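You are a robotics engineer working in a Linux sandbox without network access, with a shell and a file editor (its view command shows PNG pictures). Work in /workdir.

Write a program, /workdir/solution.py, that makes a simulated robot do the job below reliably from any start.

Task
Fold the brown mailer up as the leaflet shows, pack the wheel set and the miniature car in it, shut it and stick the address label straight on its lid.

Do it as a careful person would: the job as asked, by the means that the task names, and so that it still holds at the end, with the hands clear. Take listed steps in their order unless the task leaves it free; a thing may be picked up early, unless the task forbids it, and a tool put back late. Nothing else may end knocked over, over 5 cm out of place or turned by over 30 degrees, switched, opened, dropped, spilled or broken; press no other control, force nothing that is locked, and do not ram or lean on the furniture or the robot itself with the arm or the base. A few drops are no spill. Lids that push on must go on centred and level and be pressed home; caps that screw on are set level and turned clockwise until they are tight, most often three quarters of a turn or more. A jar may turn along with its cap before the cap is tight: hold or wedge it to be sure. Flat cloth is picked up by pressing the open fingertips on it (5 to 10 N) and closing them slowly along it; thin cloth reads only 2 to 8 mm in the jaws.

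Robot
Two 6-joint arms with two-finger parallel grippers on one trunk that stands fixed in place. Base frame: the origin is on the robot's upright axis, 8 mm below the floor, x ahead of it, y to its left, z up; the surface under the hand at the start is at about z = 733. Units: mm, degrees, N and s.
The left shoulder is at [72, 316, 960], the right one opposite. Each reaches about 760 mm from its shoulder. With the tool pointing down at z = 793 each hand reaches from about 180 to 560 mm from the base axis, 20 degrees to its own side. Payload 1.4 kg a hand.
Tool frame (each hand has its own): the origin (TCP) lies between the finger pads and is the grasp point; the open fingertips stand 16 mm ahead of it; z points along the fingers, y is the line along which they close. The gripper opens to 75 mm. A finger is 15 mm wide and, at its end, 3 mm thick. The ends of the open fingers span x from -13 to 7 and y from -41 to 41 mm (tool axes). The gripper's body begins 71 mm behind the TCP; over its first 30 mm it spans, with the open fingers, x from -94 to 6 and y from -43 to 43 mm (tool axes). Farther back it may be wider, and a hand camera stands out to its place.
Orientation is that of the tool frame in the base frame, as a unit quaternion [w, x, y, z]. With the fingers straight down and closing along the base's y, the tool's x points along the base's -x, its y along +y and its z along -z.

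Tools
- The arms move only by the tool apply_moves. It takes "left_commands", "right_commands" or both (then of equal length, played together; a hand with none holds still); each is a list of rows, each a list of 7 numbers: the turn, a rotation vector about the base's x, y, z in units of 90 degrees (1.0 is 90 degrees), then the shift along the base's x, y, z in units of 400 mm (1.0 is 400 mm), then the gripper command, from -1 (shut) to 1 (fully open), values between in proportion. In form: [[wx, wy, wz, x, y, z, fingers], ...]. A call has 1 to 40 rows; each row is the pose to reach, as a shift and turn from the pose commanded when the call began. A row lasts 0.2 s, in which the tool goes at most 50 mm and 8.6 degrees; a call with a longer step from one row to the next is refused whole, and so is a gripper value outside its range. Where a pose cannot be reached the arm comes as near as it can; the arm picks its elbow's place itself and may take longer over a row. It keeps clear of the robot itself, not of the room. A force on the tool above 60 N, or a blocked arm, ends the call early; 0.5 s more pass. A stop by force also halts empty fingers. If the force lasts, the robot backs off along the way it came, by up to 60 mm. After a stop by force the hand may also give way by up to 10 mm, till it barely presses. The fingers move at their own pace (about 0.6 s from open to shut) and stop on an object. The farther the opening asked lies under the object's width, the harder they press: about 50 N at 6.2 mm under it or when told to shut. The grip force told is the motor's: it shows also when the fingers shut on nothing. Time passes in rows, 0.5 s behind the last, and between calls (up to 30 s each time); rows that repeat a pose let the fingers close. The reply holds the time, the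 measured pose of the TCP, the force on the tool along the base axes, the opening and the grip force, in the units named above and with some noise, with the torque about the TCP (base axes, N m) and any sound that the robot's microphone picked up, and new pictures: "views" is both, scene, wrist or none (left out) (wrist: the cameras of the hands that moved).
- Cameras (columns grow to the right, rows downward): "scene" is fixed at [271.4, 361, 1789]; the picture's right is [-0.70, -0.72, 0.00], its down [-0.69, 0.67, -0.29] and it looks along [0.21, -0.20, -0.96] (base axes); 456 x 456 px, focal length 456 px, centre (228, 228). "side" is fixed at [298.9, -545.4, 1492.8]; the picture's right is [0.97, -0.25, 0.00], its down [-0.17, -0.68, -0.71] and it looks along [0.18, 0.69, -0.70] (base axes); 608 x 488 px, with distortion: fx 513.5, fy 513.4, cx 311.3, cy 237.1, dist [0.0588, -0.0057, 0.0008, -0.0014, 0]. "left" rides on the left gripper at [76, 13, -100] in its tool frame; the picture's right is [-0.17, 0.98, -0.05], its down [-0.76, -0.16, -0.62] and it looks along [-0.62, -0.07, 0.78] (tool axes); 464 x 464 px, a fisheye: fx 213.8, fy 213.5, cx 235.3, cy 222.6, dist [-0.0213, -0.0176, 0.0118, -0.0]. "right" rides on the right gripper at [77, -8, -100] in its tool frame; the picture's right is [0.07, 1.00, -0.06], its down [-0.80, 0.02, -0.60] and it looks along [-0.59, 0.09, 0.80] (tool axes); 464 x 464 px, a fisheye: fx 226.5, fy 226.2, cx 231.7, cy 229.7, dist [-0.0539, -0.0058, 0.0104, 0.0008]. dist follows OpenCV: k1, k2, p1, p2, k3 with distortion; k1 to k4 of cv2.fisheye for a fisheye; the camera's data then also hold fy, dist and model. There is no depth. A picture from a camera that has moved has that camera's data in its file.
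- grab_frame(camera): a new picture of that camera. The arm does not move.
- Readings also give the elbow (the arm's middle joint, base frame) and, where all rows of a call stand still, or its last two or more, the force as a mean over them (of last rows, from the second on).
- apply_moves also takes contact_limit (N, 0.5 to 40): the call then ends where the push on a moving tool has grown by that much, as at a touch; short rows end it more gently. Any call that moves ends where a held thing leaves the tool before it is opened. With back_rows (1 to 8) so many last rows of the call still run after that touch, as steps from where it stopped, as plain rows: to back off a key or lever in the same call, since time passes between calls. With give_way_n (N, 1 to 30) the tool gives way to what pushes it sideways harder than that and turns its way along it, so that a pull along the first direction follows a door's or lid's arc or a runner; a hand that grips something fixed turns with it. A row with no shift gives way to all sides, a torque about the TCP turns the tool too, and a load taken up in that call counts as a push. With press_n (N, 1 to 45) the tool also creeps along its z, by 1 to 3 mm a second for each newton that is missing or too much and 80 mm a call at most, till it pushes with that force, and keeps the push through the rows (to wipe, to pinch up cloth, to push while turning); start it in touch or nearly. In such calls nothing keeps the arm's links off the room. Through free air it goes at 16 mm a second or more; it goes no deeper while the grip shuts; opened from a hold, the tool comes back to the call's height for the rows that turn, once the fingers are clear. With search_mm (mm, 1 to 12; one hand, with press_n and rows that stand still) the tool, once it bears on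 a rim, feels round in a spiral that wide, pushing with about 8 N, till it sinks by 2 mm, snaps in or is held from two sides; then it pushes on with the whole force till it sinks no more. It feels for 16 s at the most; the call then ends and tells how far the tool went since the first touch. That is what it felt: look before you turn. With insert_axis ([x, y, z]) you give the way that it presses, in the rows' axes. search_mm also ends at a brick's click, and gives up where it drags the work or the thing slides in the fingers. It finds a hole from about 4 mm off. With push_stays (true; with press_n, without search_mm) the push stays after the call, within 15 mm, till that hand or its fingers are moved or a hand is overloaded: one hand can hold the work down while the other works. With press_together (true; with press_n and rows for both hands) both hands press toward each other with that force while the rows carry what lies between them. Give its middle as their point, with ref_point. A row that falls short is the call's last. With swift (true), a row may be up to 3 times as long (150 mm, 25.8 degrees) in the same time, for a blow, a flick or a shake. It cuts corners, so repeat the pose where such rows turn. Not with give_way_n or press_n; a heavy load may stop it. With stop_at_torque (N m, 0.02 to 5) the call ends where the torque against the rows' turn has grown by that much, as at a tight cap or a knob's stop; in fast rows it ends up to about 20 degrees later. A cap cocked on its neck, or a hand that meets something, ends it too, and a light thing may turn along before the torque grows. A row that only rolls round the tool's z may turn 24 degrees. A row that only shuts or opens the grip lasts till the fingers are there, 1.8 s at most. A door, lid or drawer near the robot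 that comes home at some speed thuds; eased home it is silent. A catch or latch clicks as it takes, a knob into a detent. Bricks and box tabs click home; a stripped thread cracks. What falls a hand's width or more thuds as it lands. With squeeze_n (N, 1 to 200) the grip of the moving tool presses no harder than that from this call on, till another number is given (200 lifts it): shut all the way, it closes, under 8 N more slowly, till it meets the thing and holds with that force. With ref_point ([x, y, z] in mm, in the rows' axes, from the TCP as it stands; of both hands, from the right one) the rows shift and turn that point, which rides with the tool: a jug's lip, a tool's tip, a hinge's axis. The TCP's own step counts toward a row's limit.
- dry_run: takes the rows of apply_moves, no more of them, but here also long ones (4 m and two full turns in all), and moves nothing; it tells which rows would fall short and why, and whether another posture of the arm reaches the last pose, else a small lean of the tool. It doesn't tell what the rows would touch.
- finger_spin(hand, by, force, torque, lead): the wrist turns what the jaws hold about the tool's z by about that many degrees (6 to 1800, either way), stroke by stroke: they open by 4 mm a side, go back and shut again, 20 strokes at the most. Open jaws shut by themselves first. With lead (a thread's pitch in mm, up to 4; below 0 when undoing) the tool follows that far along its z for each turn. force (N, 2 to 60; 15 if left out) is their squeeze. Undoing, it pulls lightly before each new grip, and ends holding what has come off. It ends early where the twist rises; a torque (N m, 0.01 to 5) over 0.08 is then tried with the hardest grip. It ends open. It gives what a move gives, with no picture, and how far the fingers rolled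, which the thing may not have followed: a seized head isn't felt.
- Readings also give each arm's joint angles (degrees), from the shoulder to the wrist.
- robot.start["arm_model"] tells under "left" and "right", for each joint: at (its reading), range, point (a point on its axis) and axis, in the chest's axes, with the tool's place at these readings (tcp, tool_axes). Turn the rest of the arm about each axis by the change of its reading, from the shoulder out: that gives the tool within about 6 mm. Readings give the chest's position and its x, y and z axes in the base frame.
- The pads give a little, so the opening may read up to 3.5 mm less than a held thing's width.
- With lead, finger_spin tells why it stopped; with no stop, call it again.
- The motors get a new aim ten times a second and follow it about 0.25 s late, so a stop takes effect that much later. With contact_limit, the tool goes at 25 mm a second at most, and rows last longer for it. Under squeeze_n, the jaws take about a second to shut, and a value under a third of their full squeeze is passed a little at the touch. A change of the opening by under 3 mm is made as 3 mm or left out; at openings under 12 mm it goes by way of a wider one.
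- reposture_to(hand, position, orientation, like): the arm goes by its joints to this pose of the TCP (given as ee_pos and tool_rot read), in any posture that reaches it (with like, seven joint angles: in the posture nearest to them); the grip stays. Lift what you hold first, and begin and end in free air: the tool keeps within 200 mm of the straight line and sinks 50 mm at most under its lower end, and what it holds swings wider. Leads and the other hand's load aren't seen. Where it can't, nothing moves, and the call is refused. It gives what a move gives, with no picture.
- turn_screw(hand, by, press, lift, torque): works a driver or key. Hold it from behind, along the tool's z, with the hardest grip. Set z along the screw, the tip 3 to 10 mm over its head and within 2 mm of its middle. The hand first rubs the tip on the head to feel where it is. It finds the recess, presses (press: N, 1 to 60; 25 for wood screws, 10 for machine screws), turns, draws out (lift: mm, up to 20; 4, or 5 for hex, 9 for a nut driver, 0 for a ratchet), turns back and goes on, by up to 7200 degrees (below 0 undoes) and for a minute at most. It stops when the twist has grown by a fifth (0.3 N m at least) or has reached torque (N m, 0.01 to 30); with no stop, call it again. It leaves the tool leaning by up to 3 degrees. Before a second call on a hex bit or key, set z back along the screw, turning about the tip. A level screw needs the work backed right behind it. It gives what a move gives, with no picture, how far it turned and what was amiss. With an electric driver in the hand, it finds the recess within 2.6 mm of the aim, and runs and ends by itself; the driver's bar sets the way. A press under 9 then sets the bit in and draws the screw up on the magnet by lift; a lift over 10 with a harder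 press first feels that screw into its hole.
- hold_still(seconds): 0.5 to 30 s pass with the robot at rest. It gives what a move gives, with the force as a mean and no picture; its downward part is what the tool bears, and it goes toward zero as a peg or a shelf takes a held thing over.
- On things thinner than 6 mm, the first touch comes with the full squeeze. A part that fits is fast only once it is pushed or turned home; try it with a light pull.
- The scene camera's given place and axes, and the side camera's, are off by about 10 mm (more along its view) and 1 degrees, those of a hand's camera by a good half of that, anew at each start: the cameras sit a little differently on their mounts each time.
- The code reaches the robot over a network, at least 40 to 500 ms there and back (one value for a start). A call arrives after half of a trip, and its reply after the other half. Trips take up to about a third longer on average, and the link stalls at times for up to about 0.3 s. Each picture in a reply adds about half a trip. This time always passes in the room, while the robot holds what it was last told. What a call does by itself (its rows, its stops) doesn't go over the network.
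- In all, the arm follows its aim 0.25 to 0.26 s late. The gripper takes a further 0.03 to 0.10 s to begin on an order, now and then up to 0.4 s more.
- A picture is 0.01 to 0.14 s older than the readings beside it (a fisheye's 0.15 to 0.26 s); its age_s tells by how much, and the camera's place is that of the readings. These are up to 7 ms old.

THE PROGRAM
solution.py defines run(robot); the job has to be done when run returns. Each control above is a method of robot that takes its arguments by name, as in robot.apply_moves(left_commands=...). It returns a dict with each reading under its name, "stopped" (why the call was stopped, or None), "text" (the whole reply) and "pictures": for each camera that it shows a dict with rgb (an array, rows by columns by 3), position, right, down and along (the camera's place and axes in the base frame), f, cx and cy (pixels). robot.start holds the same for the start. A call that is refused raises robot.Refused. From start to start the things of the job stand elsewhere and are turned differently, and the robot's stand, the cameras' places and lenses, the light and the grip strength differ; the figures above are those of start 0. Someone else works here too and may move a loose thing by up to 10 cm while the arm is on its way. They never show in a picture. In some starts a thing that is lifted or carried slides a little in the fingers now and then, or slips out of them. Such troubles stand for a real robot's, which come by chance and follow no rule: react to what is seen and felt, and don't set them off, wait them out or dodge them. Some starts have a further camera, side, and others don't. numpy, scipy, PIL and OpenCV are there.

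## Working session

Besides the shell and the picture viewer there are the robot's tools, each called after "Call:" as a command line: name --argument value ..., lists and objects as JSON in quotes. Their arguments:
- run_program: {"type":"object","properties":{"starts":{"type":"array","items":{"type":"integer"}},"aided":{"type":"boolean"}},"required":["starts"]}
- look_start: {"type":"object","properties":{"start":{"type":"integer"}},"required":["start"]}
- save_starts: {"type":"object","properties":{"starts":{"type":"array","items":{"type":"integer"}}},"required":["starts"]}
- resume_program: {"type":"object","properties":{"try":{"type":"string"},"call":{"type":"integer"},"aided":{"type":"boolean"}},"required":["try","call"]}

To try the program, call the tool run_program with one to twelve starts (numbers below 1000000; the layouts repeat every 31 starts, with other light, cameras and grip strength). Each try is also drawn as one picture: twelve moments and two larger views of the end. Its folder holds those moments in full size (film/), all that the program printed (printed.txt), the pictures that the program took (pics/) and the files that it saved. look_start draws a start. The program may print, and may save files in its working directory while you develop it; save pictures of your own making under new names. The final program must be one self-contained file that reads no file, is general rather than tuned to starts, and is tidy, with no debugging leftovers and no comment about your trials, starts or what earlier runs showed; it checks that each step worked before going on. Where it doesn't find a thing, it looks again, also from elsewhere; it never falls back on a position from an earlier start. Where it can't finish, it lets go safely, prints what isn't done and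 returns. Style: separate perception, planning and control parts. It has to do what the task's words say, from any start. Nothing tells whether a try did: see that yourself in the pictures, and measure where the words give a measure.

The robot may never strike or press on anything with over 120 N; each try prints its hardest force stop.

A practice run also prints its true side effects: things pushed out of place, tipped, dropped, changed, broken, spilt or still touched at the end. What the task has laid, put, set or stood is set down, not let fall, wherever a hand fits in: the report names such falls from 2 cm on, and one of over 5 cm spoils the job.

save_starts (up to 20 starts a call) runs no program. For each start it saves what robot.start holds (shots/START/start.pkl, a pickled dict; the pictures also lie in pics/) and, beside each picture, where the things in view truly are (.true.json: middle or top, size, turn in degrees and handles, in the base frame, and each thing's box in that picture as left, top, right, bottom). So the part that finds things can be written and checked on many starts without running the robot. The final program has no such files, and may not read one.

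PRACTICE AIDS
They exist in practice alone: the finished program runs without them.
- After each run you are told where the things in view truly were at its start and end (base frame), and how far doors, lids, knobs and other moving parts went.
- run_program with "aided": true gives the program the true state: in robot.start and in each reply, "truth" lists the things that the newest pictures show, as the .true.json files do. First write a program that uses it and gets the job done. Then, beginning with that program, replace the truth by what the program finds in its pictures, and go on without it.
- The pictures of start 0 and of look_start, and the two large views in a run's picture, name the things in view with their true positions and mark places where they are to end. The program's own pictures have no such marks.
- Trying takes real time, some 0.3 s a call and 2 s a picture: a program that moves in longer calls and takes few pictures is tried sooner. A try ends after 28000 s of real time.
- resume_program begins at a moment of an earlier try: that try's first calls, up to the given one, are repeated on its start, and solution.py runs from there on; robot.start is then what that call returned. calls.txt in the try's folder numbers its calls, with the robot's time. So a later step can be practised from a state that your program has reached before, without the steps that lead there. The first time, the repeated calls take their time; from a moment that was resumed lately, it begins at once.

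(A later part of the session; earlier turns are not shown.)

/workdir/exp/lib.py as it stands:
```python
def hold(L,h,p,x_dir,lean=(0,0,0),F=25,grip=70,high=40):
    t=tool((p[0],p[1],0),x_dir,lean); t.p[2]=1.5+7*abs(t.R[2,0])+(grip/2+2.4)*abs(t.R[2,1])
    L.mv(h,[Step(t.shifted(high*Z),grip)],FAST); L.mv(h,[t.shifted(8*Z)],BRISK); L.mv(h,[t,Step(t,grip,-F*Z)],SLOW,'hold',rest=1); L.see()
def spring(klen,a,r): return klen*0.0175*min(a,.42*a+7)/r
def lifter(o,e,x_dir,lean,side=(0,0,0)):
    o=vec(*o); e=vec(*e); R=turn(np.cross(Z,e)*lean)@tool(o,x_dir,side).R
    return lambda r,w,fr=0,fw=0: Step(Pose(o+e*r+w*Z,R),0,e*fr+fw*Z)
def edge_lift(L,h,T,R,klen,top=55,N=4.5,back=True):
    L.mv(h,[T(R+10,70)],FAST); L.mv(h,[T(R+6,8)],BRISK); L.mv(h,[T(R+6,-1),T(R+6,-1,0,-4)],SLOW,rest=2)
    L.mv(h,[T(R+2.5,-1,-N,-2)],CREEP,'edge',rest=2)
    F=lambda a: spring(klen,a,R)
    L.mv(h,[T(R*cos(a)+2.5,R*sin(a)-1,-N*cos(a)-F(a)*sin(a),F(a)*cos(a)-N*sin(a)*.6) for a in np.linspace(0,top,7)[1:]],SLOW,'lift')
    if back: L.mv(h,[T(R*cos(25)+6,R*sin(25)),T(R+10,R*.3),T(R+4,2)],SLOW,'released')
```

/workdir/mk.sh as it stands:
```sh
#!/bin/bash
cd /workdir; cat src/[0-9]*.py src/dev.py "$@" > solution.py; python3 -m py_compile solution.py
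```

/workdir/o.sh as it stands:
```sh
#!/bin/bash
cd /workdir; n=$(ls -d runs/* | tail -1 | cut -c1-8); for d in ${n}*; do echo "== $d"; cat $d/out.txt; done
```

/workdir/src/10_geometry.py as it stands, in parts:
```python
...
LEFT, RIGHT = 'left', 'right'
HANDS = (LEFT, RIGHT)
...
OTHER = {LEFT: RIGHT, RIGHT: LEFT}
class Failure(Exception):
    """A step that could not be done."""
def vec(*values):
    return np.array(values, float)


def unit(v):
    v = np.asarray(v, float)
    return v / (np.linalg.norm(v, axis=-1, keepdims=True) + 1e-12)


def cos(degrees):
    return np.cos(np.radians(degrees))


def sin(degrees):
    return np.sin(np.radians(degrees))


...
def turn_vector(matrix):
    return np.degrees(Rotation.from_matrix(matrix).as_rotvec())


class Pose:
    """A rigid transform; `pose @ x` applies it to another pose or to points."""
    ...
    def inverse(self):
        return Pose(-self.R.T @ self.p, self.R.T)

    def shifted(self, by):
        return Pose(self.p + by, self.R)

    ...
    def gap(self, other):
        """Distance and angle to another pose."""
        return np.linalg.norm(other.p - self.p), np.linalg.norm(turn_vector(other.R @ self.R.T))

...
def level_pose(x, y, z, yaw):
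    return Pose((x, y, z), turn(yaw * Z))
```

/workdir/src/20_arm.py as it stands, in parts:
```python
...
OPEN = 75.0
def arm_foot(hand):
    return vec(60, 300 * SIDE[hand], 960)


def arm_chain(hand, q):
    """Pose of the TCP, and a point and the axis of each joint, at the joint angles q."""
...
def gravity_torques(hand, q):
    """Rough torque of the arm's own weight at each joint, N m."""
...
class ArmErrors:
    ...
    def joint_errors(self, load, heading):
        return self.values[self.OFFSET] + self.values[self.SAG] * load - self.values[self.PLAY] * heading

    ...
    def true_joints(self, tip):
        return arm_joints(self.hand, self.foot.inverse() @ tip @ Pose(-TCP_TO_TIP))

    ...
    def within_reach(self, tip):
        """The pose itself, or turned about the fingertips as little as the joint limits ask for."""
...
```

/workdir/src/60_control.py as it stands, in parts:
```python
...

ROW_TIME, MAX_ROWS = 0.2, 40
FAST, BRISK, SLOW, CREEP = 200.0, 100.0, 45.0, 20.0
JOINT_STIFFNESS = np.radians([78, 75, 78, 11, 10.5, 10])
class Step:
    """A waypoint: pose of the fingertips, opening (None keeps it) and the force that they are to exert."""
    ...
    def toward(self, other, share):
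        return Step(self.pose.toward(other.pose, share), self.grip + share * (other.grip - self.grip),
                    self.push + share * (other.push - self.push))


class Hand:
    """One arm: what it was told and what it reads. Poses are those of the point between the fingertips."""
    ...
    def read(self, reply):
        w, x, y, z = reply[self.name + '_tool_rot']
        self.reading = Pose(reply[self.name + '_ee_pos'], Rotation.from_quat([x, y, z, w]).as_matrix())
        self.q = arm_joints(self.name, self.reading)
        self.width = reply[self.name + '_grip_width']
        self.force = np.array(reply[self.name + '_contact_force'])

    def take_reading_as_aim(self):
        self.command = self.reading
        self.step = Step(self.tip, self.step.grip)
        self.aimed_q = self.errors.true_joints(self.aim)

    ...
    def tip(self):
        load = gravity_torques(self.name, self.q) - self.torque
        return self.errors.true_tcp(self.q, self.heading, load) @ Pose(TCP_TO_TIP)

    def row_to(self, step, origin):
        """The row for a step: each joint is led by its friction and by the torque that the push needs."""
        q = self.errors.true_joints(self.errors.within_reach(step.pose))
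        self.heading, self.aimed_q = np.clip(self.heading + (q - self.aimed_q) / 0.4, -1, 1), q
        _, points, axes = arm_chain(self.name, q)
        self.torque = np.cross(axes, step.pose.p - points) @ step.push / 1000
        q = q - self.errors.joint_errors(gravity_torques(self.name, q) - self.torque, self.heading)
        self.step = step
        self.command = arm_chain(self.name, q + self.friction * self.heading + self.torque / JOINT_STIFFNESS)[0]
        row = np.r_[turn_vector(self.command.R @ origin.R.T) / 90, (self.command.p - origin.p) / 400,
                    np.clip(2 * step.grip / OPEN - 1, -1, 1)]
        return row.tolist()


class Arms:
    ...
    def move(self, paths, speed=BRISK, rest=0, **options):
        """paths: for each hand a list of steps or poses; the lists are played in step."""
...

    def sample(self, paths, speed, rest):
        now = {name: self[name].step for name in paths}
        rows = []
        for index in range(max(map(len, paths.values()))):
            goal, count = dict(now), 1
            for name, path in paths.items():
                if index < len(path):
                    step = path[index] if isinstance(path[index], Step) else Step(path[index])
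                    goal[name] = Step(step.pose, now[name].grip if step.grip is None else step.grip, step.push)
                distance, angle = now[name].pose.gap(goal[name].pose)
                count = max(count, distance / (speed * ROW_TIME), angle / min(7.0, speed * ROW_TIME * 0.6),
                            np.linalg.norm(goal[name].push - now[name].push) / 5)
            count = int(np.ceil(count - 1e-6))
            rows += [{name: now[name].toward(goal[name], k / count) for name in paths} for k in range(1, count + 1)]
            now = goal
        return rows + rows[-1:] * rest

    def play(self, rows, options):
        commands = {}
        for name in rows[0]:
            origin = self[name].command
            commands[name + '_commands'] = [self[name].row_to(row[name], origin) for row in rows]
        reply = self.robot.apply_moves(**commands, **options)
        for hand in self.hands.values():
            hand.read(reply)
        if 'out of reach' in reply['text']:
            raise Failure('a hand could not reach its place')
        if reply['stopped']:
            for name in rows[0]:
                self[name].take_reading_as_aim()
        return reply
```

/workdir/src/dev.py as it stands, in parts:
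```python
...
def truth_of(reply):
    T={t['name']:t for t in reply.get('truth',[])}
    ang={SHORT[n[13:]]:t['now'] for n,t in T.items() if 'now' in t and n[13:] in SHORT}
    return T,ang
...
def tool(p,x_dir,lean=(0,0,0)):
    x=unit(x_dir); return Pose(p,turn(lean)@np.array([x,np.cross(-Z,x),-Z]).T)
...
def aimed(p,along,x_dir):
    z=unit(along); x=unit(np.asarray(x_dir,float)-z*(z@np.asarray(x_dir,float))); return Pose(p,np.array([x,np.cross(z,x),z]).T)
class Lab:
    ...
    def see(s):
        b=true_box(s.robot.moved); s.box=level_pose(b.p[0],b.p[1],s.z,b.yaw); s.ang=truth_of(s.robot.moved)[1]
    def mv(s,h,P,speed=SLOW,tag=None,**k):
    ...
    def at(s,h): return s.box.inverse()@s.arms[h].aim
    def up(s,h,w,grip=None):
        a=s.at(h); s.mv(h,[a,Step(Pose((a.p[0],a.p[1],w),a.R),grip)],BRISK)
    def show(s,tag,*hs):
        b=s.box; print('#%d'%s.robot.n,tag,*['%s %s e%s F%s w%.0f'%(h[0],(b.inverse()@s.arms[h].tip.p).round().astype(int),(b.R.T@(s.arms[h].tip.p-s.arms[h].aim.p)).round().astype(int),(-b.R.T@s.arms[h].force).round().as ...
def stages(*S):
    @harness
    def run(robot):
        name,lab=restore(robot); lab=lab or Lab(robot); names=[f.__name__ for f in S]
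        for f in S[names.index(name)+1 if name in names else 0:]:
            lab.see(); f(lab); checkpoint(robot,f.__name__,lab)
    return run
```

View /workdir/v/a.png

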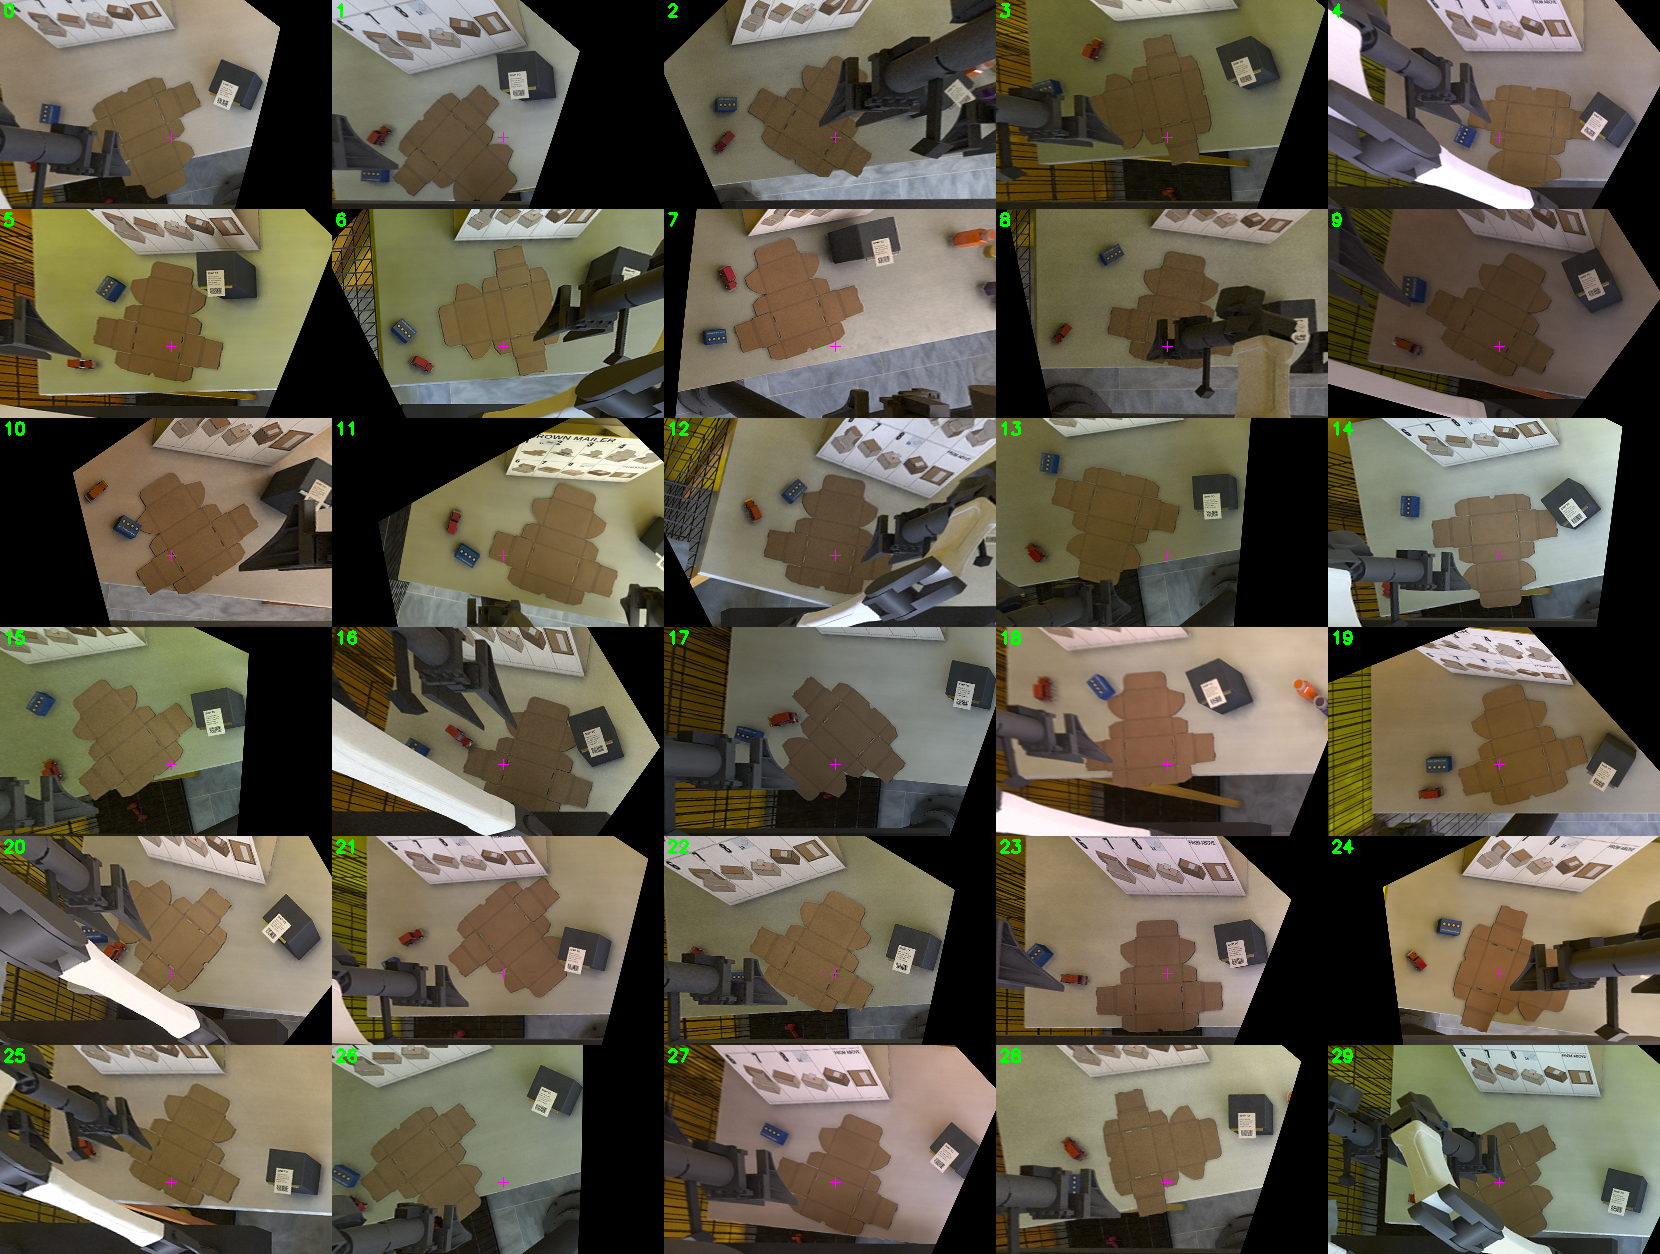

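```bash
cd /workdir
cat > exp/e10.py <<'E'
def cage(L):
    b0=L.box; goal=level_pose(400,0,L.z,0); pts={LEFT:(vec(-118,125,0),vec(-102,121,0)),RIGHT:(vec(149,-68,0),vec(141,-60,0))}
    def S(h,b,p,w,F=0,sq=0):
        p=b@(p+w*Z); d=unit(b.R@(pts[OTHER[h]][1]-pts[h][1]))
        return Step(tool(p,(arm_foot(h)-p)*(1,1,0)),0,d*sq-F*Z)
    A=L.arms
    A.move({h:[S(h,b0,pts[h][0],40)] for h in HANDS},FAST)
    A.move({h:[S(h,b0,pts[h][0],0),S(h,b0,pts[h][0],-1.5,3)] for h in HANDS},SLOW,rest=2); L.show('down',*HANDS)
    A.move({h:[S(h,b0,pts[h][1],-1.5,1.5,1.5)] for h in HANDS},CREEP,rest=1); L.show('in',*HANDS)
    for k in range(2):
        A.move({h:[S(h,b0.toward(goal,f),pts[h][1],-1.5,1.5,1.5) for f in np.linspace(k/2,k/2+.5,7)[1:]] for h in HANDS},SLOW); L.see(); L.show('turn',*HANDS)
    A.move({h:[S(h,goal,pts[h][0],0),S(h,goal,pts[h][0],60)] for h in HANDS},SLOW); L.show('up')
def sweep_path(T,R,klen,lean,a0,a1,d=16):
    F=lambda a,r: spring(klen,a,r); r=R-d
    P=[T(R*cos(a)+4-d*sin(lean),R*sin(a)-d*cos(lean),-F(a,R)*sin(a)-1,F(a,R)*cos(a)) for a in np.arange(a0,90-lean,10)]
    return P+[T(r*cos(a)+4*sin(a),r*sin(a)-3*cos(a),-F(a,r)*sin(a),F(a,r)*cos(a)) for a in np.arange(a1,max(a0,90-lean),-10)[::-1]]
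def flap(L):
    hold(L,RIGHT,(-10,130),(-1,0,0),(25,0,0),grip=0) if False else None
    T=lifter((0,220.3,0),Y,(-1,0,0),10)
    L.mv(LEFT,[T(70,70)],FAST)
    hold(L,RIGHT,(0,130),(-1,0,0),(30,0,0),grip=0)
    edge_lift(L,LEFT,T,55.7,145)
    T=lifter((0,220.3,0),Y,(-1,0,0),30)
    P=sweep_path(T,55.7,145,30,25,100); L.mv(LEFT,P,SLOW,'swept'); L.mv(LEFT,[p.pose for p in P[::-2]],SLOW,'released')
    L.up(RIGHT,30)
def back(L):
    hold(L,RIGHT,(0,-35),(-1,0,0),(50,0,0),grip=0,F=20)
    def S(a,r,lean,push=1):
        f=spring(170,a,r)*push; return lifter((0,53.5,0),Y,(-1,0,0),lean)(r*cos(a)+4*sin(a),r*sin(a)-3*cos(a),-f*sin(a),f*cos(a))
    T=lifter((0,53.5,0),Y,(-1,0,0),55)
    L.mv(LEFT,[T(225,25),T(185,8)],SLOW,'under')
    for a,r,lean in ((12,175,60),(25,160,68),(35,135,65),(45,115,60),(60,92,50),(75,75,45),(90,58,45),(110,55,40),(125,55,30),(140,55,25)):
        L.mv(LEFT,[S(a,r,lean)],SLOW,'a=%d'%a)
    L.robot.grab_frame(camera='side')
    a=L.at(RIGHT); L.mv(RIGHT,[a,a.shifted((0,-20,15)),a.shifted((0,-170,40))],BRISK,'hold off')
    L.mv(LEFT,[S(155,55,20),S(170,55,15),lifter((0,53.5,0),Y,(-1,0,0),15)(-55,4,0,-8)],SLOW,'pressed',rest=2)
    L.robot.grab_frame(camera='side')
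    L.mv(LEFT,[S(a,55,l,0) for a,l in ((170,15),(150,20),(130,25),(110,30),(90,30),(70,40))],SLOW,'released',rest=3)
def front(L):
    L.mv(LEFT,[aimed((-180,80,60),(.5,-.3,-1),(-1,0,0)),aimed((-180,10,60),(1,0,-1),(-1,0,0))],FAST)
    hold(L,LEFT,(-70,25),(-1,0,0),(10,-35,0),grip=0,F=25)
    L.robot.grab_frame(camera='side')
run=stages(cage,flap,back,front)
E
./mk.sh exp/lib.py exp/e10.py
```

```text
(no output)
```

Call:
run_program --starts '[8]' --aided true

```text
start 8: the program ran to its end; ended at 79 s after 39 calls; force stops 0; side effects: none; picture: runs/012_start8/film.png
truly, at the start (base frame, mm): brown mailer middle [442.0, -12.0, 719.0], turned -100.0 degrees; wheel set middle [705.0, 207.0, 727.0], turned -59.0 degrees; brown mailer inside top [446.0, -13.0, 721.0], turned -100.0 degrees; miniature car middle [430.0, 376.0, 728.0], turned 141.0 degrees; address label middle [439.0, -373.0, 793.0], turned -86.0 degrees; brown mailer left front ear middle [378.0, 109.0, 719.0], turned to -0.0 degrees (shut 90.0, open 0.0); brown mailer right front ear middle [341.0, -105.0, 719.0], turned to -0.0 degrees (shut 90.0, open 0.0); brown mailer left inner wall middle [474.0, 174.0, 719.0], turned to 0.0 degrees (shut 90.0, open 0.0); brown mailer left wall top middle [469.0, 140.0, 719.0], turned to 0.0 degrees (shut 90.0, open 0.0); brown mailer left outer wall middle [463.0, 106.0, 719.0], turned to -0.0 degrees (shut 90.0, open 0.0); brown mailer right wall top middle [416.0, -165.0, 719.0], turned to 0.0 degrees (shut 90.0, open 0.0); brown mailer right outer wall middle [422.0, -131.0, 719.0], turned to -0.0 degrees (shut 90.0, open 0.0); brown mailer right inner wall middle [410.0, -199.0, 719.0], turned to 0.0 degrees (shut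 90.0, open 0.0); brown mailer front wall middle [359.0, 2.0, 719.0], turned to 0.0 degrees (shut 90.0, open 0.0); brown mailer right back ear middle [506.0, -134.0, 719.0], turned to 0.0 degrees (shut 90.0, open 0.0); brown mailer left back ear middle [543.0, 80.0, 719.0], turned to 0.0 degrees (shut 90.0, open 0.0)
truly, at the end (base frame, mm): brown mailer middle [394.0, -4.0, 719.0], turned -1.0 degrees; wheel set middle [705.0, 207.0, 727.0], turned -59.0 degrees; brown mailer inside top [394.0, 0.0, 721.0], turned -1.0 degrees; miniature car middle [430.0, 376.0, 728.0], turned 141.0 degrees; address label middle [439.0, -373.0, 793.0], turned -86.0 degrees; brown mailer left back ear middle [287.0, 82.0, 719.0], turned to -0.2 degrees (shut 90.0, open 0.0); brown mailer left lid wing middle [297.0, 167.0, 720.0], turned to 0.1 degrees (shut 90.0, open 0.0); brown mailer left outer wall middle [274.0, -2.0, 719.0], turned to -0.4 degrees (shut 90.0, open 0.0); brown mailer left wall top middle [240.0, -1.0, 719.0], turned to -0.0 degrees (shut 90.0, open 0.0); brown mailer back wall middle [396.0, 81.0, 719.0], turned to -0.0 degrees (shut 90.0, open 0.0); brown mailer left inner wall middle [205.0, 0.0, 719.0], turned to 0.0 degrees (shut 90.0, open 0.0); brown mailer front wall middle [393.0, -88.0, 720.0], turned to 0.0 degrees (shut 90.0, open 0.0); brown mailer lid middle [397.0, 165.0, 720.0], turned to 0.0 degrees (shut 90.0, open 0.0); brown mailer right front ear middle [501.0, -89.0, 720.0], turned to 0.0 degrees (shut 90.0, open 0.0); label feeder middle [482.0, -370.0, 755.0], turned -86.0 degrees; brown mailer left front ear middle [284.0, -85.0, 720.0], turned to -0.0 degrees (shut 90.0, open 0.0)
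truly, parts that move: brown mailer left front ear turns from 90 (shut) to 0 (open) degrees: -0 at the start, -0 to -0 on the way, -0 at the end; brown mailer right front ear turns from 90 (shut) to 0 (open) degrees: -0 at the start, -0 to 0.1 on the way, 0 at the end; brown mailer left inner wall turns from 90 (shut) to 0 (open) degrees: 0 at the start, 0 to 0 on the way, 0 at the end; brown mailer left wall top turns from 90 (shut) to 0 (open) degrees: 0 at the start, 0 to 0 on the way, -0 at the end; brown mailer left outer wall turns from 90 (shut) to 0 (open) degrees: -0 at the start, -0.4 to -0 on the way, -0.4 at the end; brown mailer right wall top turns from 90 (shut) to 0 (open) degrees: 0 at the start, 0 to 0.2 on the way, 0.2 at the end; brown mailer right outer wall turns from 90 (shut) to 0 (open) degrees: -0 at the start, -0 to -0 on the way, 0 at the end; brown mailer right inner wall turns from 90 (shut) to 0 (open) degrees: 0 at the start, 0 to 0 on the way, 0 at the end
```

```bash
cd /workdir && ./o.sh
```

```text
== runs/012_start8
#2 down l [-116  124   -1] e[ 2 -1  1] F[-2 -6 -3] w0 r [148 -69  -1] e[-1 -1  1] F[ 1  0 -5] w0 box [442, -12, 719] -100 t0 
#3 in l [-106  121   -1] e[-4  0  0] F[ 2  3 -1] w0 r [145 -66  -1] e[ 4 -6  0] F[-1  2 -2] w0 box [442, -13, 720] -100 t0 
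#4 turn l [-97 117  -2] e[15 10 -1] F[-5 -4  1] w0 r [139 -62  -1] e[-11 -19   0] F[ 0  5 -3] w0 box [420, -3, 720] -57 t0 
#5 turn l [-92 120  -3] e[ 8 -2 -1] F[-2  0  1] w0 r [141 -61  -1] e[-7 -8  0] F[ 1  2 -3] w0 box [394, -3, 720] -1 t0 
#6 up box [394, -4, 720] -1 t0 
== checkpoint cage call 6 t=18
#10 hold r [ -8 129   0] e[-8 -1 -3] F[  0   0 -28] w0 box [394, -4, 720] -1 t0 
#14 edge l [ -3 276  -2] e[-3 -3 -1] F[-1 -5 -2] w0 box [394, -4, 720] -1 t0 
#15 lift l [  0 237  44] e[  0 -17   0] F[-3  0  1] w0 box [394, -4, 720] -1 t0 
#16 released l [  0 278   3] e[ 0 -2  1] F[ 1  1 -1] w0 box [394, -4, 720] -1 t0 
#17 swept l [ -2 206  41] e[ -2 -11   1] F[-4  0  2] w0 box [394, -4, 720] -1 t0 
#18 released l [  1 261  19] e[ 1 -1  1] F[ 1  1 -1] w0 box [394, -4, 720] -1 t0 
== checkpoint flap call 19 t=44
#22 hold r [ -2 -35   4] e[-2  0  0] F[  1   1 -22] w0 box [394, -4, 719] -1 t0 
#23 under l [ -2 238   8] e[-2 -1  0] F[-2 -1  0] w0 box [394, -4, 719] -1 t0 
#24 a=12 l [ -2 225  33] e[-2 -1 -1] F[-2  0  0] w0 box [394, -4, 719] -1 t0 
#25 a=25 l [  0 200  65] e[0 0 0] F[ 0 -1  0] w0 box [394, -4, 719] -1 t0 
#26 a=35 l [ -1 165  76] e[-1 -1  1] F[-2 -1  1] w0 box [394, -4, 719] -1 t0 
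#27 a=45 l [  0 135  81] e[ 0 -2  2] F[-4 -1  3] w0 box [394, -4, 719] -1 t0 
#28 a=60 l [ -2 100  80] e[-2 -3  2] F[1 0 1] w0 box [394, -4, 719] -1 t0 
#29 a=75 l [ 1 73 76] e[ 1 -4  5] F[ 3  0 -1] w0 box [394, -4, 719] -1 t0 
#30 a=90 l [ 0 50 64] e[ 0 -7  6] F[ 0 -1  0] w0 box [394, -4, 719] -1 t0 
#31 a=110 l [-1 30 55] e[-1 -8  3] F[ 2 -1  0] w0 box [394, -4, 719] -1 t0 
#32 a=125 l [-1 18 47] e[-1 -7  1] F[ 2 -1  0] w0 box [394, -4, 719] -1 t0 
#33 a=140 l [-3  9 35] e[-3 -5 -2] F[ 2 -1 -1] w0 box [394, -4, 719] -1 t0 
#35 hold off r [   0 -204   45] e[0 1 2] F[ 1 -1  0] w0 box [394, -4, 720] -1 t0 
#36 pressed l [-3  6  0] e[-3  8 -4] F[ 2 -2 -7] w0 box [394, -4, 719] -1 t0 
#38 released l [-1 76 51] e[-1  0  1] F[0 0 0] w0 box [394, -4, 719] -1 t0 
== checkpoint back call 38 t=77
#39 ["left hand out of reach, approached as far as the arm can: row 3 (row 3: the arm would meet the robot's body; short by 6.0 mm and 1.0 degrees)"]
Traceback (most recent call last):
  File "solution.py", line 344, in run
    try: body(Tap(robot))
         ~~~~^^^^^^^^^^^^
  File "solution.py", line 404, in run
    lab.see(); f(lab); checkpoint(robot,f.__name__,lab)
               ~^^^^^
  File "solution.py", line 458, in front
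    L.mv(LEFT,[aimed((-180,80,60),(.5,-.3,-1),(-1,0,0)),aimed((-180,10,60),(1,0,-1),(-1,0,0))],FAST)
    ~~~~^^^^^^^^^^^^^^^^^^^^^^^^^^^^^^^^^^^^^^^^^^^^^^^^^^^^^^^^^^^^^^^^^^^^^^^^^^^^^^^^^^^^^^^^^^^^
  File "solution.py", line 391, in mv
    r=s.arms.move(out,speed,**k)
  File "solution.py", line 277, in move
    reply = self.play(rows[first:first + MAX_ROWS], options)
  File "solution.py", line 308, in play
    raise Failure('a hand could not reach its place')
<run_path>.Failure: a hand could not reach its place
```

```bash
cd /workdir && python3 - <<'E'
s=open('exp/e10.py').read()
a=s.index('def flap'); 
s=s[:a]+'''def flap(L):
    T=lifter((0,220.3,0),Y,(-1,0,0),10); h=LEFT; R=55.7; N=4.5
    L.mv(LEFT,[T(70,70)],FAST)
    hold(L,RIGHT,(0,130),(-1,0,0),(30,0,0),grip=0)
    for lean in (10,0,25):
        T=lifter((0,220.3,0),Y,(-1,0,0),lean); print('lean',lean)
        L.mv(h,[T(R+10,60),T(R+6,8)],BRISK); L.mv(h,[T(R+6,-1),T(R+6,-1,0,-4)],SLOW,rest=2); print(L.box.inverse()@L.arms[h].tip.p)
        for fr,fw in ((-2,-2),(-4.5,-2),(-7,-2),(-4.5,-1),(-4.5,0)):
            L.mv(h,[T(R+1,-1,fr,fw)],CREEP,rest=1); print(fr,fw,L.box.inverse()@L.arms[h].tip.p,truth_of(L.robot.last)[1].get('flap'))
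        F=lambda a: spring(145,a,R)
        for a in (3,6,10,20,30,40,50):
            L.mv(h,[T(R*cos(a)+1,R*sin(a)-1,-N*cos(a)-F(a)*sin(a),F(a)*cos(a)-N*sin(a)*.6)],SLOW); print(a,L.box.inverse()@L.arms[h].tip.p,truth_of(L.robot.last)[1].get('flap'))
        L.mv(h,[T(R*cos(25)+6,R*sin(25)),T(R+10,R*.3)],SLOW,'released')
        L.mv(h,[T(R+10,60),T(R-15,60),T(R-15,2),T(R-15,2,0,-6)],BRISK,'flat'); L.mv(h,[T(R-15,60)],BRISK,'released')
run=stages(cage,flap)
'''
open('exp/e11.py','w').write(s)
E
./mk.sh exp/lib.py exp/e11.py
```

```text
(no output)
```

Call:
resume_program --try "012_start8" --call 6 --aided true

```text
start 8: the program ran to its end; ended at 94 s after 55 calls; force stops 0; side effects: swap box lid is still touched; picture: runs/013_start8/film.png
truly, at the start (base frame, mm): brown mailer middle [442.0, -12.0, 719.0], turned -100.0 degrees; wheel set middle [705.0, 207.0, 727.0], turned -59.0 degrees; brown mailer inside top [446.0, -13.0, 721.0], turned -100.0 degrees; miniature car middle [430.0, 376.0, 728.0], turned 141.0 degrees; address label middle [439.0, -373.0, 793.0], turned -86.0 degrees; brown mailer left front ear middle [378.0, 109.0, 719.0], turned to -0.0 degrees (shut 90.0, open 0.0); brown mailer right front ear middle [341.0, -105.0, 719.0], turned to -0.0 degrees (shut 90.0, open 0.0); brown mailer left inner wall middle [474.0, 174.0, 719.0], turned to 0.0 degrees (shut 90.0, open 0.0); brown mailer left wall top middle [469.0, 140.0, 719.0], turned to 0.0 degrees (shut 90.0, open 0.0); brown mailer left outer wall middle [463.0, 106.0, 719.0], turned to -0.0 degrees (shut 90.0, open 0.0); brown mailer right wall top middle [416.0, -165.0, 719.0], turned to 0.0 degrees (shut 90.0, open 0.0); brown mailer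 right outer wall middle [422.0, -131.0, 719.0], turned to -0.0 degrees (shut 90.0, open 0.0); brown mailer right inner wall middle [410.0, -199.0, 719.0], turned to 0.0 degrees (shut 90.0, open 0.0); brown mailer front wall middle [359.0, 2.0, 719.0], turned to 0.0 degrees (shut 90.0, open 0.0); brown mailer right back ear middle [506.0, -134.0, 719.0], turned to 0.0 degrees (shut 90.0, open 0.0); brown mailer left back ear middle [543.0, 80.0, 719.0], turned to 0.0 degrees (shut 90.0, open 0.0)
truly, at the end (base frame, mm): brown mailer middle [394.0, -4.0, 720.0], turned -1.0 degrees; wheel set middle [705.0, 207.0, 727.0], turned -59.0 degrees; brown mailer inside top [394.0, 0.0, 721.0], turned -1.0 degrees; miniature car middle [430.0, 376.0, 728.0], turned 141.0 degrees; address label middle [439.0, -373.0, 793.0], turned -86.0 degrees; brown mailer back wall middle [396.0, 81.0, 719.0], turned to -0.0 degrees (shut 90.0, open 0.0); brown mailer lid middle [397.0, 165.0, 719.0], turned to 0.0 degrees (shut 90.0, open 0.0); brown mailer tuck flap middle [399.0, 244.0, 719.0], turned to -0.0 degrees (shut 90.0, open 0.0); brown mailer left lid wing middle [297.0, 167.0, 720.0], turned to 0.2 degrees (shut 90.0, open 0.0); brown mailer left back ear middle [287.0, 82.0, 719.0], turned to -0.2 degrees (shut 90.0, open 0.0); brown mailer right lid wing middle [498.0, 163.0, 720.0], turned to 0.1 degrees (shut 90.0, open 0.0); brown mailer right back ear middle [504.0, 78.0, 720.0], turned to 0.1 degrees (shut 90.0, open 0.0); brown mailer left outer wall middle [274.0, -2.0, 719.0], turned to -0.4 degrees (shut 90.0, open 0.0); brown mailer right outer wall middle [514.0, -6.0, 720.0], turned to -0.0 degrees (shut 90.0, open 0.0); brown mailer left wall top middle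 [240.0, -1.0, 719.0], turned to -0.0 degrees (shut 90.0, open 0.0); brown mailer right wall top middle [549.0, -6.0, 720.0], turned to 0.2 degrees (shut 90.0, open 0.0)
truly, parts that move: brown mailer left front ear turns from 90 (shut) to 0 (open) degrees: -0 at the start, -0 to -0 on the way, -0 at the end; brown mailer right front ear turns from 90 (shut) to 0 (open) degrees: -0 at the start, -0 to 0.1 on the way, -0 at the end; brown mailer left inner wall turns from 90 (shut) to 0 (open) degrees: 0 at the start, 0 to 0 on the way, 0 at the end; brown mailer left wall top turns from 90 (shut) to 0 (open) degrees: 0 at the start, 0 to 0 on the way, -0 at the end; brown mailer left outer wall turns from 90 (shut) to 0 (open) degrees: -0 at the start, -0.4 to -0 on the way, -0.4 at the end; brown mailer right wall top turns from 90 (shut) to 0 (open) degrees: 0 at the start, 0 to 0.2 on the way, 0.2 at the end; brown mailer right outer wall turns from 90 (shut) to 0 (open) degrees: -0 at the start, -0 to -0 on the way, -0 at the end; brown mailer right inner wall turns from 90 (shut) to 0 (open) degrees: 0 at the start, 0 to 0 on the way, 0 at the end
```

```bash
cd /workdir && ./o.sh
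```

```text
== runs/013_start8
resumed cage 012_start8 0.10
#10 hold r [ -8 130  -1] e[-8  0 -3] F[  0   0 -27] w0 box [394, -4, 720] -1 t0 
lean 10
[ -2.9 282.7  -3.4]
-2 -2 [ -2.8 277.7  -2.9] -0.0
-4.5 -2 [ -2.8 276.2  -2.5] -0.0
-7 -2 [ -3.2 274.2  -2.3] -0.0
-4.5 -1 [ -3.1 275.9  -2.6] -0.0
-4.5 0 [ -3.2 275.9  -2.6] -0.0
3 [ -3.3 276.   -1.5] 0.4
6 [ -3.5 275.7   2. ] 3.5
10 [ -3.3 275.3   5.3] 7.2
20 [ -1.3 255.4  19.5] -0.0
30 [ -2.3 250.1  27.3] -0.0
40 [ -2.  246.7  34.4] -0.0
50 [ -1.2 240.2  40.7] -0.0
#25 released l [  0 285  17] e[ 0 -1  1] F[-1  0 -2] w0 box [394, -4, 720] -1 t0 
#26 flat l [ -3 260  -1] e[-3 -1 -3] F[ 2 -1 -6] w0 box [394, -4, 720] -1 t0 
#27 released l [ -1 260  60] e[-1 -1  0] F[1 0 1] w0 box [394, -4, 720] -1 t0 
lean 0
[ -1.6 283.1  -3.7]
-2 -2 [ -1.8 278.1  -3.3] -0.0
-4.5 -2 [ -1.6 276.2  -3.3] 0.0
-7 -2 [ -1.8 274.2  -3.1] -0.0
-4.5 -1 [ -1.5 275.9  -3.4] -0.0
-4.5 0 [ -1.5 275.9  -3.4] -0.0
3 [ -1.8 276.1  -1.1] 1.6
6 [ -1.6 275.8   1.3] 4.0
10 [ -1.9 275.6   4.2] 6.7
20 [ -1.1 255.5  16. ] 0.0
30 [  0.4 250.2  24.9] 0.0
40 [  0.4 245.9  32.2] 0.0
50 [  1.1 239.4  39. ] 0.0
#42 released l [  0 285  17] e[ 0 -1  1] F[0 1 0] w0 box [394, -4, 720] -1 t0 
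#43 flat l [ -2 261   0] e[-2  0 -2] F[-3  1 -6] w0 box [394, -4, 720] -1 t0 
#44 released l [  0 262  59] e[ 0  1 -1] F[-1  0  1] w0 box [394, -4, 720] -1 t0 
lean 25
[ -0.  283.7  -3.2]
-2 -2 [ -0.1 280.6  -2.2] -0.0
-4.5 -2 [ -0.5 276.1  -1.7] -0.0
-7 -2 [ -0.7 274.2  -0.9] 0.0
-4.5 -1 [ -0.8 275.6  -1.4] -0.0
-4.5 0 [ -0.7 275.3  -1.4] -0.0
3 [ -0.8 275.3  -0.3] 0.3
6 [ -5.6 258.2   8.2] 0.1
10 [ -5.5 257.5  12. ] 0.1
20 [ -5.7 255.1  19.9] 0.1
30 [ -5.3 252.2  27.9] 0.1
40 [ -4.2 248.4  35.4] 0.1
50 [ -3.6 242.3  41.4] 0.1
#59 released l [  2 285  17] e[ 2 -1  0] F[ 2  1 -1] w0 box [394, -4, 720] -1 t0 
#60 flat l [  0 262   0] e[ 0  1 -2] F[-1  0 -5] w0 box [394, -4, 720] -1 t0 
#61 released l [  0 262  57] e[ 0  1 -3] F[-2  0  2] w0 box [394, -4, 720] -1 t0 
== checkpoint flap call 61 t=94
```

```bash
cd /workdir && head -3 runs/013_start8/calls.txt | cut -c1-150; tail -1 runs/013_start8/calls.txt | cut -c1-150; python3 - <<'E'
s=open('exp/e10.py').read()
a=s.index('def flap'); 
s=s[:a]+'''def flap(L):
    h=RIGHT; R=63.1
    def T(roll,grip,F=0,w=0,a=7):
        Rm=tool(Z,(-1,0,0),(2.3-roll,0,0)).R; y=Rm[:,1]*np.sign(-Rm[1,1]); A=vec(-30,-53.5+a,1.5+w)
        return Step(Pose(A+y*(75 if a<7 else 69)/2,Rm),grip,(0,0,-F))
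    L.mv(h,[T(0,75,w=40,a=6)],FAST); L.mv(h,[T(0,75,a=6),T(0,75,20,a=6)],SLOW,'down',rest=2)
    L.mv(h,[T(0,0,20)],SLOW,'shut',rest=8,squeeze_n=8)
    for roll in (5,10,20,30,40,50):
        L.mv(h,[T(roll,0,20)],SLOW,'roll %d'%roll)
    L.mv(h,[T(10,75,5),T(10,75,w=60)],SLOW,'off',squeeze_n=200)
    T=lifter((0,220.3,0),Y,(-1,0,0),5); h=LEFT; R=55.7; N=10
    L.mv(LEFT,[T(70,70)],FAST)
    hold(L,RIGHT,(0,130),(-1,0,0),(30,0,0),grip=0,F=35,high=70)
    L.mv(h,[T(R+10,60),T(R+6,8)],BRISK); L.mv(h,[T(R+6,-1),T(R+6,-1,0,-4)],SLOW,rest=2)
    L.mv(h,[T(R-3,-1,-N,-3)],CREEP,'edge',rest=1)
    F=lambda a: spring(145,a,R)
    for a in (3,6,10,15,20,30,40,50):
        L.mv(h,[T(R*cos(a)-3,R*sin(a)-2,-N*cos(a)-F(a)*sin(a),F(a)*cos(a)-N*sin(a))],SLOW); print(a,L.box.inverse()@L.arms[h].tip.p,truth_of(L.robot.last)[1].get('flap'),-L.box.R.T@L.arms[h].force)
    L.mv(h,[T(R*cos(25)+6,R*sin(25)),T(R+10,R*.3)],SLOW,'released')
run=stages(cage,flap)
'''
open('exp/e11.py','w').write(s)
E
./mk.sh exp/lib.py exp/e11.py
```

```text
1 2.6 s apply_moves
2 4.9 s apply_moves
3 6.9 s apply_moves
61 93.8 s apply_moves
```

Call:
resume_program --try "012_start8" --call 6 --aided true

```text
start 8: the program ran to its end; ended at 19 s after 1 calls; force stops 0; side effects: none; picture: runs/014_start8/film.png
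truly, at the start (base frame, mm): brown mailer middle [442.0, -12.0, 719.0], turned -100.0 degrees; wheel set middle [705.0, 207.0, 727.0], turned -59.0 degrees; brown mailer inside top [446.0, -13.0, 721.0], turned -100.0 degrees; miniature car middle [430.0, 376.0, 728.0], turned 141.0 degrees; address label middle [439.0, -373.0, 793.0], turned -86.0 degrees; brown mailer left front ear middle [378.0, 109.0, 719.0], turned to -0.0 degrees (shut 90.0, open 0.0); brown mailer right front ear middle [341.0, -105.0, 719.0], turned to -0.0 degrees (shut 90.0, open 0.0); brown mailer left inner wall middle [474.0, 174.0, 719.0], turned to 0.0 degrees (shut 90.0, open 0.0); brown mailer left wall top middle [469.0, 140.0, 719.0], turned to 0.0 degrees (shut 90.0, open 0.0); brown mailer left outer wall middle [463.0, 106.0, 719.0], turned to -0.0 degrees (shut 90.0, open 0.0); brown mailer right wall top middle [416.0, -165.0, 719.0], turned to 0.0 degrees (shut 90.0, open 0.0); brown mailer right outer wall middle [422.0, -131.0, 719.0], turned to -0.0 degrees (shut 90.0, open 0.0); brown mailer right inner wall middle [410.0, -199.0, 719.0], turned to 0.0 degrees (shut 90.0, open 0.0); brown mailer front wall middle [359.0, 2.0, 719.0], turned to 0.0 degrees (shut 90.0, open 0.0); brown mailer right back ear middle [506.0, -134.0, 719.0], turned to 0.0 degrees (shut 90.0, open 0.0); brown mailer left back ear middle [543.0, 80.0, 719.0], turned to 0.0 degrees (shut 90.0, open 0.0)
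truly, at the end (base frame, mm): brown mailer middle [394.0, -4.0, 720.0], turned -1.0 degrees; wheel set middle [705.0, 207.0, 727.0], turned -59.0 degrees; brown mailer inside top [394.0, 0.0, 721.0], turned -1.0 degrees; miniature car middle [430.0, 376.0, 728.0], turned 141.0 degrees; address label middle [439.0, -373.0, 793.0], turned -86.0 degrees; brown mailer left back ear middle [287.0, 82.0, 719.0], turned to -0.2 degrees (shut 90.0, open 0.0); brown mailer right front ear middle [501.0, -89.0, 720.0], turned to -0.0 degrees (shut 90.0, open 0.0); brown mailer left lid wing middle [297.0, 167.0, 720.0], turned to 0.0 degrees (shut 90.0, open 0.0); brown mailer right wall top middle [549.0, -6.0, 720.0], turned to 0.2 degrees (shut 90.0, open 0.0); brown mailer right outer wall middle [514.0, -6.0, 720.0], turned to -0.0 degrees (shut 90.0, open 0.0); brown mailer right inner wall middle [583.0, -7.0, 720.0], turned to 0.0 degrees (shut 90.0, open 0.0); brown mailer back wall middle [396.0, 81.0, 720.0], turned to -0.0 degrees (shut 90.0, open 0.0); brown mailer lid middle [397.0, 165.0, 720.0], turned to 0.0 degrees (shut 90.0, open 0.0); brown mailer left outer wall middle [274.0, -2.0, 719.0], turned to -0.4 degrees (shut 90.0, open 0.0); brown mailer left wall top middle [240.0, -1.0, 719.0], turned to -0.0 degrees (shut 90.0, open 0.0); brown mailer left inner wall middle [205.0, 0.0, 719.0], turned to 0.0 degrees (shut 90.0, open 0.0)
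truly, parts that move: brown mailer left front ear turns from 90 (shut) to 0 (open) degrees: -0 at the start, -0 to -0 on the way, -0 at the end; brown mailer right front ear turns from 90 (shut) to 0 (open) degrees: -0 at the start, -0 to -0 on the way, -0 at the end; brown mailer left inner wall turns from 90 (shut) to 0 (open) degrees: 0 at the start, 0 to 0 on the way, 0 at the end; brown mailer left wall top turns from 90 (shut) to 0 (open) degrees: 0 at the start, 0 to 0 on the way, -0 at the end; brown mailer left outer wall turns from 90 (shut) to 0 (open) degrees: -0 at the start, -0.4 to -0 on the way, -0.4 at the end; brown mailer right wall top turns from 90 (shut) to 0 (open) degrees: 0 at the start, 0 to 0.2 on the way, 0.2 at the end; brown mailer right outer wall turns from 90 (shut) to 0 (open) degrees: -0 at the start, -0 to -0 on the way, -0 at the end; brown mailer right inner wall turns from 90 (shut) to 0 (open) degrees: 0 at the start, 0 to 0 on the way, 0 at the end
```

```bash
cd /workdir && ./o.sh
```

```text
== runs/014_start8
resumed cage 012_start8 0.10
Traceback (most recent call last):
  File "solution.py", line 344, in run
    try: body(Tap(robot))
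         ~~~~^^^^^^^^^^^^
  File "solution.py", line 404, in run
    lab.see(); f(lab); checkpoint(robot,f.__name__,lab)
               ~^^^^^
  File "solution.py", line 440, in flap
    L.mv(h,[T(0,75,w=40,a=6)],FAST); L.mv(h,[T(0,75,a=6),T(0,75,20,a=6)],SLOW,'down',rest=2)
    ~~~~^^^^^^^^^^^^^^^^^^^^^^^^^^^
  File "solution.py", line 391, in mv
    r=s.arms.move(out,speed,**k)
  File "solution.py", line 277, in move
    reply = self.play(rows[first:first + MAX_ROWS], options)
  File "solution.py", line 304, in play
    reply = self.robot.apply_moves(**commands, **options)
  File "solution.py", line 333, in call
    r=getattr(s._r,name)(**kw); s.n+=1; s.last=r
Refused: row 1 steps farther than a row can; nothing moved
```

```bash
cd /workdir && python3 - <<'E'
s=open('src/60_control.py').read()
a=s.index('    def row_to'); b=s.index('    def sample'); c=s.index('    def play')
s=s[:a]+'''    def command_for(self, step):
        """The TCP pose to ask for: each joint is led by its friction and by the torque that the push needs."""
        q = self.errors.true_joints(self.errors.within_reach(step.pose))
        self.heading, self.aimed_q = np.clip(self.heading + (q - self.aimed_q) / 0.4, -1, 1), q
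        _, points, axes = arm_chain(self.name, q)
        self.torque = np.cross(axes, step.pose.p - points) @ step.push / 1000
        q = q - self.errors.joint_errors(gravity_torques(self.name, q) - self.torque, self.heading)
        self.step = step
        self.command = arm_chain(self.name, q + self.friction * self.heading + self.torque / JOINT_STIFFNESS)[0]
        return Step(self.command, step.grip)


class Arms:
    """Plays fingertip paths on one or both arms."""

    def __init__(self, robot):
        self.robot = robot
        self.hands = {name: Hand(name, robot.start) for name in HANDS}

    def __getitem__(self, name):
        return self.hands[name]

    def move(self, paths, speed=BRISK, rest=0, views=None, **options):
        """paths: for each hand a list of steps or poses; the lists are played in step."""
        commands = [{name: Step(self[name].command, self[name].step.grip) for name in paths}]
        for steps in self.sample(paths, speed, rest):
            last, new = commands[-1], {name: self[name].command_for(steps[name]) for name in paths}
            count = 1 + int(max(max(np.divide(last[name].pose.gap(new[name].pose), ROW_LIMITS)) for name in paths))
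            commands += [{name: last[name].toward(new[name], k / count) for name in paths} for k in range(1, count + 1)]
        for first in range(1, len(commands), MAX_ROWS):
            if views and first + MAX_ROWS >= len(commands):
                options['views'] = views
            reply = self.play(commands[first - 1], commands[first:first + MAX_ROWS], options)
            if reply['stopped']:
                break
        return reply

'''+s[b:c]+'''    def play(self, origin, commands, options):
        def row(start, step):
            return np.r_[turn_vector(step.pose.R @ start.R.T) / 90, (step.pose.p - start.p) / 400,
                         np.clip(2 * step.grip / OPEN - 1, -1, 1)].tolist()

        rows = {name + '_commands': [row(origin[name].pose, steps[name]) for steps in commands] for name in origin}
        reply = self.robot.apply_moves(**rows, **options)
        for hand in self.hands.values():
            hand.read(reply)
        if 'out of reach' in reply['text']:
            raise Failure('a hand could not reach its place')
        if reply['stopped']:
            for name in origin:
                self[name].take_reading_as_aim()
        return reply
'''
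s=s.replace("ROW_TIME, MAX_ROWS = 0.2, 40","ROW_TIME, MAX_ROWS, ROW_LIMITS = 0.2, 40, (49.0, 8.2)")
open('src/60_control.py','w').write(s)
E
./mk.sh exp/lib.py exp/e11.py
```

```text
(no output)
```

Call:
resume_program --try "012_start8" --call 6 --aided true

```text
start 8: the program ran to its end; ended at 32 s after 7 calls; force stops 0; side effects: swap box is still touched; swap box front is still touched; picture: runs/015_start8/film.png
truly, at the start (base frame, mm): brown mailer middle [442.0, -12.0, 719.0], turned -100.0 degrees; wheel set middle [705.0, 207.0, 727.0], turned -59.0 degrees; brown mailer inside top [446.0, -13.0, 721.0], turned -100.0 degrees; miniature car middle [430.0, 376.0, 728.0], turned 141.0 degrees; address label middle [439.0, -373.0, 793.0], turned -86.0 degrees; brown mailer left front ear middle [378.0, 109.0, 719.0], turned to -0.0 degrees (shut 90.0, open 0.0); brown mailer right front ear middle [341.0, -105.0, 719.0], turned to -0.0 degrees (shut 90.0, open 0.0); brown mailer left inner wall middle [474.0, 174.0, 719.0], turned to 0.0 degrees (shut 90.0, open 0.0); brown mailer left wall top middle [469.0, 140.0, 719.0], turned to 0.0 degrees (shut 90.0, open 0.0); brown mailer left outer wall middle [463.0, 106.0, 719.0], turned to -0.0 degrees (shut 90.0, open 0.0); brown mailer right wall top middle [416.0, -165.0, 719.0], turned to 0.0 degrees (shut 90.0, open 0.0); brown mailer right outer wall middle [422.0, -131.0, 719.0], turned to -0.0 degrees (shut 90.0, open 0.0); brown mailer right inner wall middle [410.0, -199.0, 719.0], turned to 0.0 degrees (shut 90.0, open 0.0); brown mailer front wall middle [359.0, 2.0, 719.0], turned to 0.0 degrees (shut 90.0, open 0.0); brown mailer right back ear middle [506.0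, -134.0, 719.0], turned to 0.0 degrees (shut 90.0, open 0.0); brown mailer left back ear middle [543.0, 80.0, 719.0], turned to 0.0 degrees (shut 90.0, open 0.0)
truly, at the end (base frame, mm): brown mailer middle [394.0, -4.0, 719.0], turned -1.0 degrees; wheel set middle [705.0, 207.0, 727.0], turned -59.0 degrees; brown mailer inside top [394.0, 0.0, 721.0], turned -1.0 degrees; miniature car middle [430.0, 376.0, 728.0], turned 141.0 degrees; address label middle [439.0, -373.0, 793.0], turned -86.0 degrees; brown mailer front wall middle [393.0, -85.0, 734.0], turned to 26.8 degrees (shut 90.0, open 0.0); brown mailer left front ear middle [284.0, -82.0, 733.0], turned to 0.0 degrees (shut 90.0, open 0.0); brown mailer left back ear middle [287.0, 82.0, 719.0], turned to -0.2 degrees (shut 90.0, open 0.0); brown mailer left lid wing middle [297.0, 166.0, 720.0], turned to 0.0 degrees (shut 90.0, open 0.0); brown mailer left outer wall middle [274.0, -2.0, 719.0], turned to -0.4 degrees (shut 90.0, open 0.0); brown mailer right front ear middle [501.0, -86.0, 733.0], turned to 0.0 degrees (shut 90.0, open 0.0); brown mailer back wall middle [396.0, 81.0, 720.0], turned to -0.0 degrees (shut 90.0, open 0.0); brown mailer lid middle [397.0, 165.0, 720.0], turned to 0.0 degrees (shut 90.0, open 0.0); brown mailer left wall top middle [239.0, -1.0, 719.0], turned to -0.0 degrees (shut 90.0, open 0.0); brown mailer left inner wall middle [205.0, -1.0, 719.0], turned to 0.0 degrees (shut 90.0, open 0.0); brown mailer right outer wall middle [514.0, -6.0, 720.0], turned to 0.0 degrees (shut 90.0, open 0.0)
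truly, parts that move: brown mailer left front ear turns from 90 (shut) to 0 (open) degrees: -0 at the start, -0 to -0 on the way, 0 at the end; brown mailer right front ear turns from 90 (shut) to 0 (open) degrees: -0 at the start, -0 to -0 on the way, 0 at the end; brown mailer left inner wall turns from 90 (shut) to 0 (open) degrees: 0 at the start, 0 to 0 on the way, 0 at the end; brown mailer left wall top turns from 90 (shut) to 0 (open) degrees: 0 at the start, 0 to 0 on the way, -0 at the end; brown mailer left outer wall turns from 90 (shut) to 0 (open) degrees: -0 at the start, -0.4 to -0 on the way, -0.4 at the end; brown mailer right wall top turns from 90 (shut) to 0 (open) degrees: 0 at the start, 0 to 0.2 on the way, 0.2 at the end; brown mailer right outer wall turns from 90 (shut) to 0 (open) degrees: -0 at the start, -0 to -0 on the way, 0 at the end; brown mailer right inner wall turns from 90 (shut) to 0 (open) degrees: 0 at the start, 0 to 0 on the way, 0 at the end
```

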